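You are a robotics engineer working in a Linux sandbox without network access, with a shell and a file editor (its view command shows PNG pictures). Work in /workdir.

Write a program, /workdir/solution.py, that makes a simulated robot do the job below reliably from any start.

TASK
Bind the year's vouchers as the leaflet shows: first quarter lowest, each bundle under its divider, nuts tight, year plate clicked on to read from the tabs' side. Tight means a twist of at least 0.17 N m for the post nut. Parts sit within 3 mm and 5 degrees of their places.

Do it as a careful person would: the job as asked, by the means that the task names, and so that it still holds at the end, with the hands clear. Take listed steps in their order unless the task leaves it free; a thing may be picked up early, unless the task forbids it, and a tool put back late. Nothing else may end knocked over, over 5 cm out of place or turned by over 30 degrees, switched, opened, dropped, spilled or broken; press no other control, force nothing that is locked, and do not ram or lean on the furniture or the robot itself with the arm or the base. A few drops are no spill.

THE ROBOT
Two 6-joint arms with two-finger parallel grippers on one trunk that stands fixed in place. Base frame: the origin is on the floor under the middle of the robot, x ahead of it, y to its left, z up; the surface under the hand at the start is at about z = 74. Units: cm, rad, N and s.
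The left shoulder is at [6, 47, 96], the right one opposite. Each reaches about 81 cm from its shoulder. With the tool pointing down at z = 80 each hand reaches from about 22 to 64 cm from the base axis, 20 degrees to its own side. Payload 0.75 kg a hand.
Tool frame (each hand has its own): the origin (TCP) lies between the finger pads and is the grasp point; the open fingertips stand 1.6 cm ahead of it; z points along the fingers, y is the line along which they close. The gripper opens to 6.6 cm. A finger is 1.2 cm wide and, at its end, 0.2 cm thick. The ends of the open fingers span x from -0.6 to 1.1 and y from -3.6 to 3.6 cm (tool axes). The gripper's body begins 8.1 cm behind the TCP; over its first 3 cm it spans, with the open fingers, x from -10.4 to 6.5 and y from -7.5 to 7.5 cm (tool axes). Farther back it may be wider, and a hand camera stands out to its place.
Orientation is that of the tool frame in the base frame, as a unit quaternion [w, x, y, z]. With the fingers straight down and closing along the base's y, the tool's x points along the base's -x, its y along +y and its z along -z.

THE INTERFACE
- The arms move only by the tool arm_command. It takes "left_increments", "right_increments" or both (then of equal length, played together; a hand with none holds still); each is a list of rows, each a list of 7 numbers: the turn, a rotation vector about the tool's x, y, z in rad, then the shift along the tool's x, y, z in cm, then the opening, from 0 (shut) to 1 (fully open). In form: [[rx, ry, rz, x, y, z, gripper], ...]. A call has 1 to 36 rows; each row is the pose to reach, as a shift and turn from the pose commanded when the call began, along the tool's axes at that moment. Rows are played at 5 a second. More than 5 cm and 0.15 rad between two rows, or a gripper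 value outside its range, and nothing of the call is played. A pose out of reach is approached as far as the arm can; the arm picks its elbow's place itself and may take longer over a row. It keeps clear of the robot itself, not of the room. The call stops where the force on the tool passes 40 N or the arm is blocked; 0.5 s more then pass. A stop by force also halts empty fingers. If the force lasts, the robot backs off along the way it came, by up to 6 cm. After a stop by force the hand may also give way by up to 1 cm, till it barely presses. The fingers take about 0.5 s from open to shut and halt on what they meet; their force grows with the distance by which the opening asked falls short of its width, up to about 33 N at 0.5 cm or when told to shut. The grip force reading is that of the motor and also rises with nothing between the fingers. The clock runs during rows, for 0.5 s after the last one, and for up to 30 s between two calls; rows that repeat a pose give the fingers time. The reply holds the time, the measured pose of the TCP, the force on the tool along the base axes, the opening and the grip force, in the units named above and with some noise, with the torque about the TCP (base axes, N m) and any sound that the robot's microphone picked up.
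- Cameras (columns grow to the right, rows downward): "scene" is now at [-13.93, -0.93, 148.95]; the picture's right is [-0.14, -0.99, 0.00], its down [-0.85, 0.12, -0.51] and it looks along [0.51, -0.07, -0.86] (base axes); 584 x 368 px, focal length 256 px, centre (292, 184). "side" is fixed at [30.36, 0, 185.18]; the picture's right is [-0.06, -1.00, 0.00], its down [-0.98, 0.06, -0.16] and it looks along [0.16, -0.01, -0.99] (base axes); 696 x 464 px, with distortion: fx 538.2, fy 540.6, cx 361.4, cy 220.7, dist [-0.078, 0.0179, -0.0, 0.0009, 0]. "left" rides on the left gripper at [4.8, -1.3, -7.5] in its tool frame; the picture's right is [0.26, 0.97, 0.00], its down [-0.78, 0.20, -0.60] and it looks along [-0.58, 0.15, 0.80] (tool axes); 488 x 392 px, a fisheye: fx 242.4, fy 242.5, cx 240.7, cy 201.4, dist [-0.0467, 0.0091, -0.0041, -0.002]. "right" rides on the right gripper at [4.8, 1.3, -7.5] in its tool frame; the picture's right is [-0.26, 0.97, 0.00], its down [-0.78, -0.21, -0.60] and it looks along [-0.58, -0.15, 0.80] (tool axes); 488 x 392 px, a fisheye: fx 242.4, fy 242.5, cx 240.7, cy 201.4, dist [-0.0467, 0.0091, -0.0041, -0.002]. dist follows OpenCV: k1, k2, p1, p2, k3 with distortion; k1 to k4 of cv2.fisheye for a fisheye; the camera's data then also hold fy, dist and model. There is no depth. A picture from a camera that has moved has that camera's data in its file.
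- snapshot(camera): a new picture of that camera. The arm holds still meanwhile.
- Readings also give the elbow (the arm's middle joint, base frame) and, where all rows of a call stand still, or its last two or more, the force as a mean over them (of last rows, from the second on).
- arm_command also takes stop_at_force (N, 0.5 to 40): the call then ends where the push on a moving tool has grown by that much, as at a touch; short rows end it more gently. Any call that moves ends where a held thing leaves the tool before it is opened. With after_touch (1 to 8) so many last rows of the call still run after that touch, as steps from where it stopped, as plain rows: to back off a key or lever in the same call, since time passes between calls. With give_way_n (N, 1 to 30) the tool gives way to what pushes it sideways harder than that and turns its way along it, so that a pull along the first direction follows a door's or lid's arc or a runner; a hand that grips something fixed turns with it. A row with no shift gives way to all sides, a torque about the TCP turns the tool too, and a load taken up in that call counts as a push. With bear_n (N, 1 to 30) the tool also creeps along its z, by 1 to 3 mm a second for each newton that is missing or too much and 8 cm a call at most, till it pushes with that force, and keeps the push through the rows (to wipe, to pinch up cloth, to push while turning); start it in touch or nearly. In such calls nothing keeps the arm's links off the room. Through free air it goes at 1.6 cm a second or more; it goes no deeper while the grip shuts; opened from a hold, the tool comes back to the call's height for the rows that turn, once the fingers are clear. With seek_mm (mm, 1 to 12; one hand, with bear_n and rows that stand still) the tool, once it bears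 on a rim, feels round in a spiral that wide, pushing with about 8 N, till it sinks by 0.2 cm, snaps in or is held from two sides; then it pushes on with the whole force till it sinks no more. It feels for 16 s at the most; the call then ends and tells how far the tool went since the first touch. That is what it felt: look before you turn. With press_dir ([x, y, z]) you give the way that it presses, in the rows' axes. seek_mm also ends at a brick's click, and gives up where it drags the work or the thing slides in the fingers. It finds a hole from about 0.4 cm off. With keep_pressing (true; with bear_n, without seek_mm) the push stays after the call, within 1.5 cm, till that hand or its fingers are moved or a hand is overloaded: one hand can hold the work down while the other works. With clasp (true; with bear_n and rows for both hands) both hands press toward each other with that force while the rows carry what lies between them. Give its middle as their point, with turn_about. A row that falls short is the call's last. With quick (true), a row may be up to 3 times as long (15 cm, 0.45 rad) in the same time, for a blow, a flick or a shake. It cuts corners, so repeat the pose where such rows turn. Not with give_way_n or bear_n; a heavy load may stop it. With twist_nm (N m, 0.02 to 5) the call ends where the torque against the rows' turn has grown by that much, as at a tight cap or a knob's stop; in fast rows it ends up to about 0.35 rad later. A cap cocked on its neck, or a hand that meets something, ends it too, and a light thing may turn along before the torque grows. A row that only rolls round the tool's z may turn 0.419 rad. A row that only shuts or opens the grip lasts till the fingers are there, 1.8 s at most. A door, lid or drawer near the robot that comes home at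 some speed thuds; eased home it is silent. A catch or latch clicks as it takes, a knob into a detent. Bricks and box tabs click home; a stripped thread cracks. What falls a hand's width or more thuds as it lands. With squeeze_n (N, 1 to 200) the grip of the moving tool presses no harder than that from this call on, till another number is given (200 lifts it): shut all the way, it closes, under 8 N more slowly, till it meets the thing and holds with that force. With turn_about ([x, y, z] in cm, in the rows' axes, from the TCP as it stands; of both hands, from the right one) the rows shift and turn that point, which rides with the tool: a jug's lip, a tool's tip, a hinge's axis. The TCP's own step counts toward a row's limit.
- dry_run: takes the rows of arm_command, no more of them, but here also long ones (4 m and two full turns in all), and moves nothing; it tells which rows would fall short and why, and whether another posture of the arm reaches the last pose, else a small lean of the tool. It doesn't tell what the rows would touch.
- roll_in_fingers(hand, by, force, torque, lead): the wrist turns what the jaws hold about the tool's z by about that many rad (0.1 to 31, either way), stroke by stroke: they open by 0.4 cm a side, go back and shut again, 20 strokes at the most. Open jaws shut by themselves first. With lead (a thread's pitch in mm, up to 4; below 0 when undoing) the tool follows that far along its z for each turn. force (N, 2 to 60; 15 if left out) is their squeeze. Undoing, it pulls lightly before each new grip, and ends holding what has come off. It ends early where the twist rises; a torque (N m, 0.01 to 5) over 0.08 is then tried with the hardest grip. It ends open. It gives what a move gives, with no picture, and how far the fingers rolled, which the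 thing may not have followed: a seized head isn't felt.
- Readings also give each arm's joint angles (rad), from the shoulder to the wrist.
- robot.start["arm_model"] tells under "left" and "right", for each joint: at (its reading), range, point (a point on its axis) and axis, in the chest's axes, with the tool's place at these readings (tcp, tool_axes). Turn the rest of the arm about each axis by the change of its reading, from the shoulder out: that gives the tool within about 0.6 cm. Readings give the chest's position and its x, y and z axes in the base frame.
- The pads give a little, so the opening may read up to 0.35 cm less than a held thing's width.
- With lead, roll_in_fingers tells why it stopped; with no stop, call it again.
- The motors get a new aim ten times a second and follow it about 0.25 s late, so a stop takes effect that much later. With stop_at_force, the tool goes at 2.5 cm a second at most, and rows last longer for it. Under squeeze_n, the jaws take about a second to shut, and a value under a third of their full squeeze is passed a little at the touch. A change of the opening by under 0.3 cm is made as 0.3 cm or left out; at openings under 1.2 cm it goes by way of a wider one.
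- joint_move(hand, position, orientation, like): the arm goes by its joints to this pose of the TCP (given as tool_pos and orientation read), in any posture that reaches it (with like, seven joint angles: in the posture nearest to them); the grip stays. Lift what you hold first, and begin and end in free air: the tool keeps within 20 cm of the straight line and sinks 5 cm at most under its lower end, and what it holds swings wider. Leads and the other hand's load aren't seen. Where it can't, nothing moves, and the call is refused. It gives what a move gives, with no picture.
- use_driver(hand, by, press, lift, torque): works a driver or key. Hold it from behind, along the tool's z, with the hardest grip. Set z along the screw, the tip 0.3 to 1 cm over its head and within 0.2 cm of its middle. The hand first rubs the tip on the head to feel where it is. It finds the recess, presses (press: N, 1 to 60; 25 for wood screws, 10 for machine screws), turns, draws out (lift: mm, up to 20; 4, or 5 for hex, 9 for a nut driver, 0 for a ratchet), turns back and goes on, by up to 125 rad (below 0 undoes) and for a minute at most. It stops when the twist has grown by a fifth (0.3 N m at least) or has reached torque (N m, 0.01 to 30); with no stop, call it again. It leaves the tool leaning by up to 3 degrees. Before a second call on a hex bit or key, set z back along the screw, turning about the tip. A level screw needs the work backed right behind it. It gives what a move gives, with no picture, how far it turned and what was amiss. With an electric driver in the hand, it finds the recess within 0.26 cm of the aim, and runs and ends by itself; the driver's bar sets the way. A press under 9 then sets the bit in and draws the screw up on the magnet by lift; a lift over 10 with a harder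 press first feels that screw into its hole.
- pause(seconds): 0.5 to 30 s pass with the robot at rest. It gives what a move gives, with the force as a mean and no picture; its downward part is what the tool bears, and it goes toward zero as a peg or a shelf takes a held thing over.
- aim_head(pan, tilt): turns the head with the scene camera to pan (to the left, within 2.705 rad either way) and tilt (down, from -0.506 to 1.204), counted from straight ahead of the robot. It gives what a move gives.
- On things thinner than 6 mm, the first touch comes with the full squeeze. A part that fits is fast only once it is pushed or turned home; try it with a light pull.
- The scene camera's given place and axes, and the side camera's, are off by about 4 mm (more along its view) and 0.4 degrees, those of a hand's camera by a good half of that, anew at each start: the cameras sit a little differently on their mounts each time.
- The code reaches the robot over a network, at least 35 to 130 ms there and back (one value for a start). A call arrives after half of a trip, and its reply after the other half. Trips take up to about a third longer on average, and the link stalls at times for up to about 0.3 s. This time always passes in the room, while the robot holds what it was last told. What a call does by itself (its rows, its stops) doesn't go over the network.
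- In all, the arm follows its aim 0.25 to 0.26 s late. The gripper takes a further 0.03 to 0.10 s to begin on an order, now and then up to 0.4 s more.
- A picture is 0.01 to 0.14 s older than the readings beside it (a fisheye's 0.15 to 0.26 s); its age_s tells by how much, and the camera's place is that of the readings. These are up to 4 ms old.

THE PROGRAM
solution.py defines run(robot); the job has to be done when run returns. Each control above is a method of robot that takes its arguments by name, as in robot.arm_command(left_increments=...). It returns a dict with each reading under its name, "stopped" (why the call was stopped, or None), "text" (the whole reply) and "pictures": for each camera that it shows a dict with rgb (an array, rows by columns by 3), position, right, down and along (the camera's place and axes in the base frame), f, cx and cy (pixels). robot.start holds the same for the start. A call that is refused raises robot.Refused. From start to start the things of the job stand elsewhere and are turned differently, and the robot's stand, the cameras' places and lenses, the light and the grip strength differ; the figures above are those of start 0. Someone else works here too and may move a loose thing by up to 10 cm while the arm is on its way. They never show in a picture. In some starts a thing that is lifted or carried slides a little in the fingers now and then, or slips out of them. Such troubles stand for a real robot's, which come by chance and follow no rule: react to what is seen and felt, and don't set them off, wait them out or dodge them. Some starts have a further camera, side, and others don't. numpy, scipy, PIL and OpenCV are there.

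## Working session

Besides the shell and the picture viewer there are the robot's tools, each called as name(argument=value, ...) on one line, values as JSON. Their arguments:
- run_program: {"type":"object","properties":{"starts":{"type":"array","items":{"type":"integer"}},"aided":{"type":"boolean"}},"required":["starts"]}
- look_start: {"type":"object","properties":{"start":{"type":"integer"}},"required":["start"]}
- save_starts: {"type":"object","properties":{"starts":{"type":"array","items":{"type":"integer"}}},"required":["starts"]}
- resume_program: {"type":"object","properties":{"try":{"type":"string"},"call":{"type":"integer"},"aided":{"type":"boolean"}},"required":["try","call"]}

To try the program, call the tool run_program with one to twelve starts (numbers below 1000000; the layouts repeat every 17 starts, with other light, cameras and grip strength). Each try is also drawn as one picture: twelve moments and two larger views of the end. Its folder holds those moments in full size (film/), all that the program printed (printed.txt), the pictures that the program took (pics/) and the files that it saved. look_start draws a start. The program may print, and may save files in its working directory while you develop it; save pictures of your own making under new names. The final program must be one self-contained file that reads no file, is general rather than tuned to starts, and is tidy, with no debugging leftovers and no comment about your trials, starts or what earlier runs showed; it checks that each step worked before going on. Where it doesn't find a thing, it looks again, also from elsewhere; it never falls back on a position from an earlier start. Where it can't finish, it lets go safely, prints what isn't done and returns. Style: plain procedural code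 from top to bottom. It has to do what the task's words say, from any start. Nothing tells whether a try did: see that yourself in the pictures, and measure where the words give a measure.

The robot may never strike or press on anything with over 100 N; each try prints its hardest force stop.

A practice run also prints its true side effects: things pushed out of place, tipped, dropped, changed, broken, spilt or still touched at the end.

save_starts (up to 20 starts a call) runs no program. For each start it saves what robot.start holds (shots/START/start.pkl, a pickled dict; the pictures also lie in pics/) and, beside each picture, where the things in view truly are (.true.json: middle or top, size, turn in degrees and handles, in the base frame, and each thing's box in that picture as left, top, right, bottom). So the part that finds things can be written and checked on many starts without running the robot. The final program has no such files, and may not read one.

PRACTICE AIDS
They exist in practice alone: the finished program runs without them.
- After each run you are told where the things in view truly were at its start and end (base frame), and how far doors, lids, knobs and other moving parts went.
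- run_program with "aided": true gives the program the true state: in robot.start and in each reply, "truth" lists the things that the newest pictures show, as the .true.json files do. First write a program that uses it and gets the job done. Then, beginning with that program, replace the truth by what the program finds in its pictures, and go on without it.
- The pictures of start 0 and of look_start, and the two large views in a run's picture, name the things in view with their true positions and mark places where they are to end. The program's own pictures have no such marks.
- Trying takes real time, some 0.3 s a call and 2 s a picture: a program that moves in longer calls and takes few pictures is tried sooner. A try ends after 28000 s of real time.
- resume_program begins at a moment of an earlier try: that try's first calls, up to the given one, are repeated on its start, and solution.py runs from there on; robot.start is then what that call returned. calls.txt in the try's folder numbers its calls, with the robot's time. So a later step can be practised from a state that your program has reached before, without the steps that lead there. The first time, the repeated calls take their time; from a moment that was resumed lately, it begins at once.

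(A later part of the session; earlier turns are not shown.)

```bash
cd /workdir && wc -l src/*.py dev/*.py | tail -60 && cat build.py && cat src/10_head.py src/20_arm.py
```

```text
    14 dev/exp10.py
    21 dev/exp11.py
     7 dev/exp12.py
    18 dev/exp13.py
    22 dev/exp14.py
    27 dev/exp15.py
    31 dev/exp16.py
     7 dev/exp17.py
    31 dev/exp2.py
    27 dev/exp3.py
    36 dev/exp4.py
     7 dev/exp5.py
    14 dev/exp6.py
     9 dev/exp7.py
    31 dev/exp8.py
    37 dev/exp9.py
    41 dev/fing.py
   143 dev/fit.py
     2 dev/full.py
    13 dev/geo.py
    17 dev/h1.py
    30 dev/inhand.py
    26 dev/kin.py
    28 dev/layouts.py
    31 dev/ld.py
    13 dev/lf.py
    12 dev/lg.py
  2002 dev/lib.py
    53 dev/logger.py
    17 dev/m1.py
    16 dev/m2.py
    14 dev/mont.py
     7 dev/n1.py
    22 dev/p1.py
    17 dev/p2.py
    20 dev/q1.py
    18 dev/q2.py
    11 dev/q3.py
    26 dev/r1.py
    22 dev/r2.py
     9 dev/r3.py
    19 dev/rp.py
    15 dev/s1.py
     6 dev/sh.py
    19 dev/slips.py
    35 dev/t1.py
    44 dev/t2.py
    22 dev/t3.py
    22 dev/t4.py
    26 dev/t5.py
    15 dev/t6.py
    12 dev/u1.py
     8 dev/u2.py
    17 dev/u3.py
    16 dev/u4.py
    16 dev/u5.py
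     9 dev/u6.py
    74 dev/vis.py
    57 dev/x_base.py
  6478 total
import glob,sys
extra=sys.argv[1:]
src=''.join(open(f).read() for f in sorted(glob.glob('/workdir/src/[0-9]*.py')))
open('/workdir/dev/lib.py','w').write(src)
if extra!=['lib']:
    open('/workdir/solution.py','w').write(src.rstrip()+'\n'+''.join('\n\n'+open(f).read() for f in extra))
"""Binds the year's vouchers: stacks the parts on the binder's posts, tightens the nuts, clicks the plate on.

Poses are 4x4 matrices, in cm. A part's frame lies in the middle of its top face, with x along it and y
toward its holes. A hand's frame lies between its fingertips, with the tool's axes.
"""
import cv2
import numpy as np
from numpy.linalg import inv, norm
from scipy.ndimage import gaussian_filter1d
from scipy.spatial.transform import Rotation

HANDS = ("left", "right")
SIDE = {"left": 1, "right": -1}

# The arms: link lengths, the bend built into the upper arm, and the fingertips in the tool frame.
UPPER_ARM, FOREARM, WRIST_TO_TCP, ARM_BEND = 30.59, 30.0, 19.97, 0.1957
SHOULDER = {hand: np.array([6.0, 47.0 * SIDE[hand], 96.0]) for hand in HANDS}
REACH, SHOULDER_LIMIT = 59.95, 1.205
BACK_OFF = np.array([0.01, -0.024, -0.022, 0.0, 0.046, 0.02])
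GIVE = 0.03     # how far an arm bends unread, for each newton that it presses
FULL_OPENING = 6.6
TIP_AHEAD, TIP_NEAR, TIP_FAR = 1.6, 0.88, -0.09

# The work: heights of the table and the card rests, and each part's length, width and thickness.
TABLE, REST = 74.0, 75.2
CLEAR, LOW = 86.0, 80.0     # heights of the fingertips: over everything, and over all but the binder
STAND_EDGE, STAND_TOP, LEAFLET_WIDTH = 18.5, 79.5, 45.0
COLOURS = ("red", "yellow", "green", "blue")
SIZE = {"back": (14.6, 6.0, 0.4), "cover": (14.6, 5.8, 0.4), "bar": (11.0, 1.6, 0.5),
        "first nut": (2.5, 2.5, 1.3), "second nut": (2.5, 2.5, 1.3), "plate": (4.4, 2.0, 0.9),
        "red bundle": (14.0, 5.7, 1.1), "yellow bundle": (14.0, 5.7, 1.4),
        "green bundle": (14.0, 5.7, 1.0), "blue bundle": (14.0, 5.7, 1.3),
        **{colour + " divider": (14.0, 5.7, 0.2) for colour in COLOURS}}
LAYERS = [colour + kind for colour in COLOURS for kind in (" bundle", " divider")] + ["cover", "bar"]
NUTS = ("first nut", "second nut")
TAB_X = {"red": -5.1, "yellow": -1.7, "green": 1.7, "blue": 5.1}
POSTS = ((-3.5, 1.8), (3.5, 1.8))
POST_HEIGHT, POST_RADIUS, TIP_RADIUS, HOLE_RADIUS = 7.8, 0.29, 0.2, 0.375
DBG = []
STUD, STUD_Y, STUD_HEIGHT = (0.95, 0.31), -1.3, 0.5
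TIGHT = 0.17

# The strokes of the year's digits on the plate, and where each digit stands.
DIGITS = {"2": [(-0.29, 0.3), (-0.2, 0.43), (0, 0.49), (0.2, 0.43), (0.27, 0.27), (0.2, 0.08), (-0.2, -0.27), (-0.29, -0.48), (0.3, -0.48)],
          "0": [(0.29 * np.cos(a), 0.5 * np.sin(a) * (1 + 0.2 * np.cos(a) ** 2)) for a in np.linspace(0, 2 * np.pi, 17)],
          "6": [(0.25, 0.37), (0.05, 0.49), (-0.17, 0.42), (-0.28, 0.15), (-0.28, -0.2), (-0.18, -0.44), (0.02, -0.5), (0.22, -0.42),
                (0.3, -0.2), (0.22, 0.02), (0.03, 0.08), (-0.24, -0.04)]}
YEAR = (("2", -1.42), ("0", -0.5), ("2", 0.39), ("6", 1.3))

# Colours as log brightness, log red/green and log blue/green, less those of the table.
PALETTE = {"table": (0, 0, 0), "shade": (-0.5, 0.02, -0.03), "wood": (-0.25, 0.25, -0.22),
           "white": (0.25, -0.07, 0.14), "black": (-0.85, -0.07, 0.18),
           "maroon": (-0.84, 0.45, 0.08), "red": (-0.44, 0.83, 0.12), "yellow": (-0.1, 0.04, -0.87),
           "green": (-0.44, -0.6, -0.21), "blue": (-0.35, -0.39, 0.67)}
SHADES = list(PALETTE) + ["dark", "finger", "metal", "grey"]

# How far a fit may stray from its guess: for a part known to lie level at its height, for one too narrow
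# to show its roll, and for any other.
LEVEL = (0.002, 0.002, 2, 10, 10, 0.03)
NARROW = (0.01, 0.2, 0.2, 2, 1, 1)
LOOSE = (0.2, 0.2, 2, 10, 10, 2)

# Where each hand looks from at first: distance and bearing from the shoulder, height, twist and lean.
LOOKOUTS = ((30, 0.0, 93, 0.0, 0.0), (50, -0.15, 92, 0.3, 0.15), (55, 0.3, 90, -0.2, 0.25), (34, 0.45, 92, 0.4, 0.0),
            (53, 0.68, 92, 0.2, 0.1), (53, 1.1, 91, -0.7, 0.0), (37, 1.0, 93, -0.2, -0.1))

ROBOT = None
ARM = {}        # per hand: calibration, commanded pose, latest reading
PLACE = {}      # per part: where it was last seen
RESTS = []      # where cards lay on their rests
LEAFLET = []    # the middle of the leaflet's foot
STACK = []      # the parts that are on the binder
STRAYS = set()  # the parts that may have fallen, and so may lie any way
FLIPPED = set() # the parts that lie upside down; their frames are then on their undersides
FAILED = []     # the hands and poses with which a part could not be taken
HEARD = []      # the sounds so far
MARKS = []      # resting parts that serve to calibrate the arms, each with its sightings


class Trouble(Exception):
    """A step that did not work."""


# ---------------------------------------------------------------- geometry

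def frame(rotation=np.eye(3), position=(0, 0, 0)):
    pose = np.eye(4)
    pose[:3, :3], pose[:3, 3] = rotation, position
    return pose


def turn(axis, angle):
    c, s = np.cos(angle), np.sin(angle)
    i, j = (axis + 1) % 3, (axis + 2) % 3
    rotation = np.eye(3)
    rotation[i, i], rotation[i, j], rotation[j, i], rotation[j, j] = c, -s, s, c
    return rotation


def flat(x=0.0, y=0.0, z=0.0, yaw=0.0):
    return frame(turn(2, yaw), (x, y, z))


def from_vector(vector):
    return frame(Rotation.from_rotvec(vector[:3]).as_matrix(), vector[3:])


def to_vector(pose):
    return np.r_[Rotation.from_matrix(pose[:3, :3]).as_rotvec(), pose[:3, 3]]


def apply(pose, points):
    return np.asarray(points, float) @ pose[:3, :3].T + pose[:3, 3]


def yaw_of(pose):
    return np.arctan2(pose[1, 0] - pose[0, 1], pose[0, 0] + pose[1, 1])


def tilt_of(pose):
    return np.arccos(np.clip(pose[2, 2], -1, 1))


def levelled(pose, z=None):
    return flat(pose[0, 3], pose[1, 3], pose[2, 3] if z is None else z, yaw_of(pose))


def raised(pose, height):
    return flat(z=height) @ pose


def at_height(pose, z):
    return raised(pose, z - pose[2, 3])


def apart(a, b):
    """The distance and the angle between two poses."""
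    step = to_vector(inv(a) @ b)
    return norm(step[3:]), norm(step[:3])


def wrapped(angle):
    return (angle + np.pi) % (2 * np.pi) - np.pi


def pointing_down(yaw=0.0, lean=0.0, roll=0.0):
    """A hand that points down with its camera behind it, and leans forward about its closing line."""
    return frame(turn(2, yaw) @ turn(0, roll) @ turn(1, -lean) @ np.diag([-1.0, 1.0, -1.0]))


MIRROR = np.diag([1.0, -1.0, 1.0, 1.0])
TCP_TO_TIP = flat(z=TIP_AHEAD)
CAMERA_MOUNT = {"left": from_vector([-0.5437, -0.4186, 1.2633, 4.77, -1.265, -7.5 - TIP_AHEAD]),
                "right": from_vector([-0.4483, -0.5822, 1.7584, 4.77, 1.265, -7.5 - TIP_AHEAD])}


# ---------------------------------------------------------------- kinematics

def chain(hand, joints):
    """The fingertips' pose, and a point on each joint's axis with that axis."""
    waist = turn(2, joints[0])
    fore = waist @ turn(1, joints[1] + joints[2])
    rolled = fore @ turn(2, joints[3])
    tool = rolled @ turn(1, joints[4]) @ turn(2, joints[5])
    elbow = SHOULDER[hand] + UPPER_ARM * (waist @ turn(1, joints[1] + ARM_BEND))[:, 2]
    wrist = elbow + FOREARM * fore[:, 2]
    pivots = np.array([SHOULDER[hand], SHOULDER[hand], elbow, wrist, wrist, wrist])
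    axes = np.array([waist[:, 2], waist[:, 1], waist[:, 1], fore[:, 2], rolled[:, 1], tool[:, 2]])
    return frame(tool, wrist + (WRIST_TO_TCP + TIP_AHEAD) * tool[:, 2]), pivots, axes


def wrist_of(hand, pose):
    return pose[:3, 3] - (WRIST_TO_TCP + TIP_AHEAD) * pose[:3, 2] - SHOULDER[hand]


def solve_joints(hand, pose):
    wrist = wrist_of(hand, pose)
    waist = np.arctan2(wrist[1], wrist[0])
    bend = np.arccos(np.clip((wrist @ wrist - UPPER_ARM ** 2 - FOREARM ** 2) / (2 * UPPER_ARM * FOREARM), -1, 1))
    upper = np.arctan2(norm(wrist[:2]), wrist[2]) - np.arctan2(FOREARM * np.sin(bend), UPPER_ARM + FOREARM * np.cos(bend))
    rest = (turn(2, waist) @ turn(1, upper + bend)).T @ pose[:3, :3]
    return np.array([waist, upper - ARM_BEND, bend + ARM_BEND, np.arctan2(rest[1, 2], rest[0, 2]),
                     np.arccos(np.clip(rest[2, 2], -1, 1)), np.arctan2(rest[2, 1], -rest[2, 0])])


def base_error(hand):
    shoulder = frame(position=SHOULDER[hand])
    return shoulder @ from_vector(ARM[hand]["errors"][6:]) @ inv(shoulder)


def true_pose(hand, joints=None):
    """Where the fingertips truly are when the joints read so."""
    joints = ARM[hand]["joints"] if joints is None else joints
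    return base_error(hand) @ chain(hand, joints + ARM[hand]["errors"][:6])[0]


def joints_for(hand, pose):
    """What the joints read when the fingertips truly are at this pose."""
    joints = solve_joints(hand, inv(base_error(hand)) @ pose) - ARM[hand]["errors"][:6]
    joints[5] = wrapped(joints[5])
    return joints


def overreach(hand, pose):
    """How far the wrist would be beyond what the arm's length and the shoulder's range allow."""
    wrist = wrist_of(hand, inv(base_error(hand)) @ pose)
    radius = np.sqrt(max(REACH ** 2 - wrist[2] ** 2, 0))
    if -20 < wrist[2] < 5:
        upper = SHOULDER_LIMIT + ARM_BEND + ARM[hand]["errors"][1]
        radius = min(radius, UPPER_ARM * np.sin(upper) + np.sqrt(FOREARM ** 2 - (UPPER_ARM * np.cos(upper) - wrist[2]) ** 2))
    return norm(wrist[:2]) - radius


def reachable(hand, pose, spare=0.0):
    if overreach(hand, pose) > -spare:
        return False
    joints = joints_for(hand, pose)
    return joints[2] < 2.75 and abs(joints[3]) < 1.5 and 0.33 < joints[4] < 2.0 and abs(joints[5]) < 2.95 - 0.15 * spare


def within_reach(hand, pose):
    """The pose, drawn in toward the shoulder as far as it has to be."""
    outward = wrist_of(hand, pose)[:2]
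    return flat(*(-max(overreach(hand, pose), 0) * outward / norm(outward))) @ pose


# ---------------------------------------------------------------- motion

def take_readings(reply):
    """Notes each arm's joints, refined by the tool's pose, which is read more finely."""
    for hand in HANDS:
        w, x, y, z = reply[hand + "_orientation"]
        joints = np.delete(reply[hand + "_joint angles"], 2) * np.where([1, 0, 0, 1, 0, 1], -SIDE[hand], 1)
        tips, pivots, axes = chain(hand, joints)
        tool = tips @ inv(TCP_TO_TIP)
        miss = np.r_[(Rotation.from_quat([x, y, z, w]) * Rotation.from_matrix(tool[:3, :3].T)).as_rotvec(),
                     (reply[hand + "_tool_pos"] - tool[:3, 3]) / 6, np.zeros(6)]
        slopes = np.vstack([axes.T, np.cross(axes, tool[:3, 3] - pivots).T / 6, np.eye(6)])
        ARM[hand].update(joints=joints + np.linalg.lstsq(slopes, miss, rcond=None)[0], gap=reply[hand + "_finger_gap"],
                         force=np.array(reply[hand + "_force"]))
    HEARD.extend([str(reply["heard"])] if reply.get("heard") else [])
    return reply


def lose_aim(hand):
    """Notes that the robot has changed the commanded pose by itself."""
    ARM[hand].update(aim=ARM[hand]["joints"].copy(), aim_known=False)


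def regain_aim(hand):
    """Makes the commanded pose known again by naming it outright. The hand must be in free air."""
    arm = ARM[hand]
    tool = chain(hand, arm["joints"])[0] @ inv(TCP_TO_TIP)
    x, y, z, w = Rotation.from_matrix(tool[:3, :3]).as_quat().tolist()
    arm["aim"] = arm["joints"].copy()
    try:
        take_readings(ROBOT.joint_move(hand=hand, position=tool[:3, 3].tolist(), orientation=[w, x, y, z]))
        arm["aim_known"] = True
    except ROBOT.Refused:
        pass


def play(hand, aims, rest=2, **options):
    """Commands these joint angles one after the other. Returns the last reply."""
    arm = ARM[hand]
    aims = [np.maximum(aim, (-9, -9, ARM_BEND + 0.24, -9, -9, -9)) for aim in list(aims) + [aims[-1]] * rest]
    while aims:
        batch, aims = aims[:36], aims[36:]
        origin = inv(chain(hand, arm["aim"])[0] @ inv(TCP_TO_TIP))
        rows = [[*to_vector(origin @ chain(hand, aim)[0] @ inv(TCP_TO_TIP)).tolist(), arm["opening"]] for aim in batch]
        reply = take_readings(ROBOT.arm_command(**{hand + "_increments": rows}, **options))
        arm["aim"] = batch[-1].copy()
        if reply["stopped"] or "commanded pose" in reply["text"]:
            lose_aim(hand)
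            if reply["stopped"] and not {"seek_mm", "twist_nm"} & set(options):
                raise Trouble(f"the {hand} arm was stopped: {reply['stopped']}")
            break
    return reply


def follow(hand, path, **options):
    """Moves along these true poses, keeping the lead that the command needs over the soft joints."""
    arm = ARM[hand]
    lead = np.clip(arm["aim"] - arm["joints"], -0.05, 0.05)
    return play(hand, [joints_for(hand, within_reach(hand, pose)) + lead for pose in path], **options)


def line(start, goal, step):
    """Poses along the straight way, no farther apart than the step."""
    distance, angle = apart(start, goal)
    count = int(max(distance / step, angle / (0.04 * step))) + 1
    change = to_vector(inv(start) @ goal)
    return [start @ from_vector(change * (i + 1) / count) for i in range(count)]


def glide(hand, goal, stride=1.5):
    """Goes straight to the goal, correcting its course after each stride."""
    for pose in line(true_pose(hand), goal, stride):
        follow(hand, line(true_pose(hand), pose, 0.3 * stride))


def lower(hand, goal):
    """Glides down to the goal, and on till friction has let the hand come as low or something bears it."""
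    glide(hand, goal)
    for _ in range(3):
        if true_pose(hand)[2, 3] > goal[2, 3] + 0.12 and ARM[hand]["force"][2] < 5:
            follow(hand, line(true_pose(hand), goal, 0.2))


def settle(hand, goal, tolerance=0.1):
    """Comes down on a near goal again and again, so that friction acts alike each time, till it is met."""
    arm = ARM[hand]
    follow(hand, line(true_pose(hand), raised(goal, 1.5), 1.5) + [raised(goal, z) for z in (0.9, 0.4, 0.15, 0)])
    for attempt in range(14):
        pose = true_pose(hand)
        swing, shift = to_vector(goal @ inv(pose))[:3], goal[:3, 3] - pose[:3, 3]
        if norm(shift[:2]) + 2 * abs(swing[2]) < tolerance * (1 + attempt / 14) and abs(shift[2]) < 0.1 + tolerance / 2 and norm(swing) < 0.02:
            return
        swing[:2] *= norm(swing[:2]) > 0.012
        gain, aim = 1.0 if attempt < 2 else 0.6, chain(hand, arm["aim"])[0]
        aim = solve_joints(hand, frame(Rotation.from_rotvec(gain * swing).as_matrix() @ aim[:3, :3], aim[:3, 3] + gain * shift))
        play(hand, [aim + share * BACK_OFF for share in (0.6, 1, 1, 0.7, 0.4, 0.2, 0.1, 0)])
    if apart(true_pose(hand), goal)[0] > 0.2 + 2 * tolerance:
        raise Trouble(f"the {hand} hand does not come to its place")


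def safe_height(hand, place):
    """How high the fingertips pass this place. A load stays low, where a fall does no harm, unless the posts are near."""
    if "held" not in ARM[hand]:
        return CLEAR
    return LOW if ARM[hand]["load"] == "back" else np.interp(norm(place[:2] - PLACE["back"][:2, 3]), (17, 25), (CLEAR, LOW))


def aloft(hand, pose):
    return at_height(pose, safe_height(hand, pose[:3, 3]))


def rise(hand):
    """Goes straight up till the hand is clear of the work."""
    for _ in range(3):
        pose = true_pose(hand)
        if pose[2, 3] < aloft(hand, pose)[2, 3] - 0.7:
            follow(hand, line(pose, aloft(hand, pose), 1.0))


def travel(hand, goal):
    """Goes over everything to a goal in free air, swinging round the shoulder and keeping a load level."""
    rise(hand)
    if not ARM[hand]["aim_known"]:
        regain_aim(hand)
    start, goal = true_pose(hand), within_reach(hand, goal)
    change = joints_for(hand, goal) - ARM[hand]["joints"]
    spin = change[0] - change[5]
    spin += wrapped(yaw_of(goal @ inv(start)) - spin)
    lean = Rotation.from_matrix(start[:3, :3].T @ turn(2, -spin) @ goal[:3, :3]).as_rotvec()
    ends = [wrist_of(hand, pose) for pose in (start, goal)]
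    ends = np.array([[norm(wrist[:2]), np.arctan2(wrist[1], wrist[0]), pose[2, 3]] for wrist, pose in zip(ends, (start, goal))])
    length = norm((ends[1] - ends[0]) * [1, 75, 1]) + 22 * norm(lean)
    count = int(max(length / 2.8, (abs(spin) + norm(lean)) / 0.075)) + 3
    path = []
    for share in (1 - np.cos(np.pi * np.arange(1, count + 1) / count)) / 2:
        radius, bearing, z = ends[0] + share * (ends[1] - ends[0])
        rotation = turn(2, share * spin) @ start[:3, :3] @ Rotation.from_rotvec(share * lean).as_matrix()
        place = SHOULDER[hand] + radius * turn(2, bearing)[:, 0] + (WRIST_TO_TCP + TIP_AHEAD) * rotation[:, 2]
        path.append(frame(rotation, (place[0], place[1], max(z, safe_height(hand, place) - 1))))
    follow(hand, path)


def set_grip(hand, gap, squeeze=None):
    """Opens or shuts the fingers. Returns the gap that they come to."""
    ARM[hand]["opening"] = float(np.clip(gap / FULL_OPENING, 0, 1))
    play(hand, [ARM[hand]["aim"]], rest=5 if gap == 0 else 2, **({"squeeze_n": squeeze} if squeeze else {}))
    return ARM[hand]["gap"]


def park(hand):
    home = flat(30, 47 * SIDE[hand], 94) @ pointing_down()
    if apart(true_pose(hand), home)[0] > 4:
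        travel(hand, home)


def wake(robot):
    global ROBOT
    ROBOT = robot
    for record in (PLACE, RESTS, LEAFLET, STACK, STRAYS, FLIPPED, FAILED, HEARD, MARKS):
        record.clear()
    for hand in HANDS:
        ARM[hand] = {"errors": np.zeros(12), "mount": CAMERA_MOUNT[hand], "opening": 1.0, "table colours": [],
                     "lens": robot.start["pictures"][hand]}
    take_readings(robot.start)
    for hand in HANDS:
        lose_aim(hand)
```

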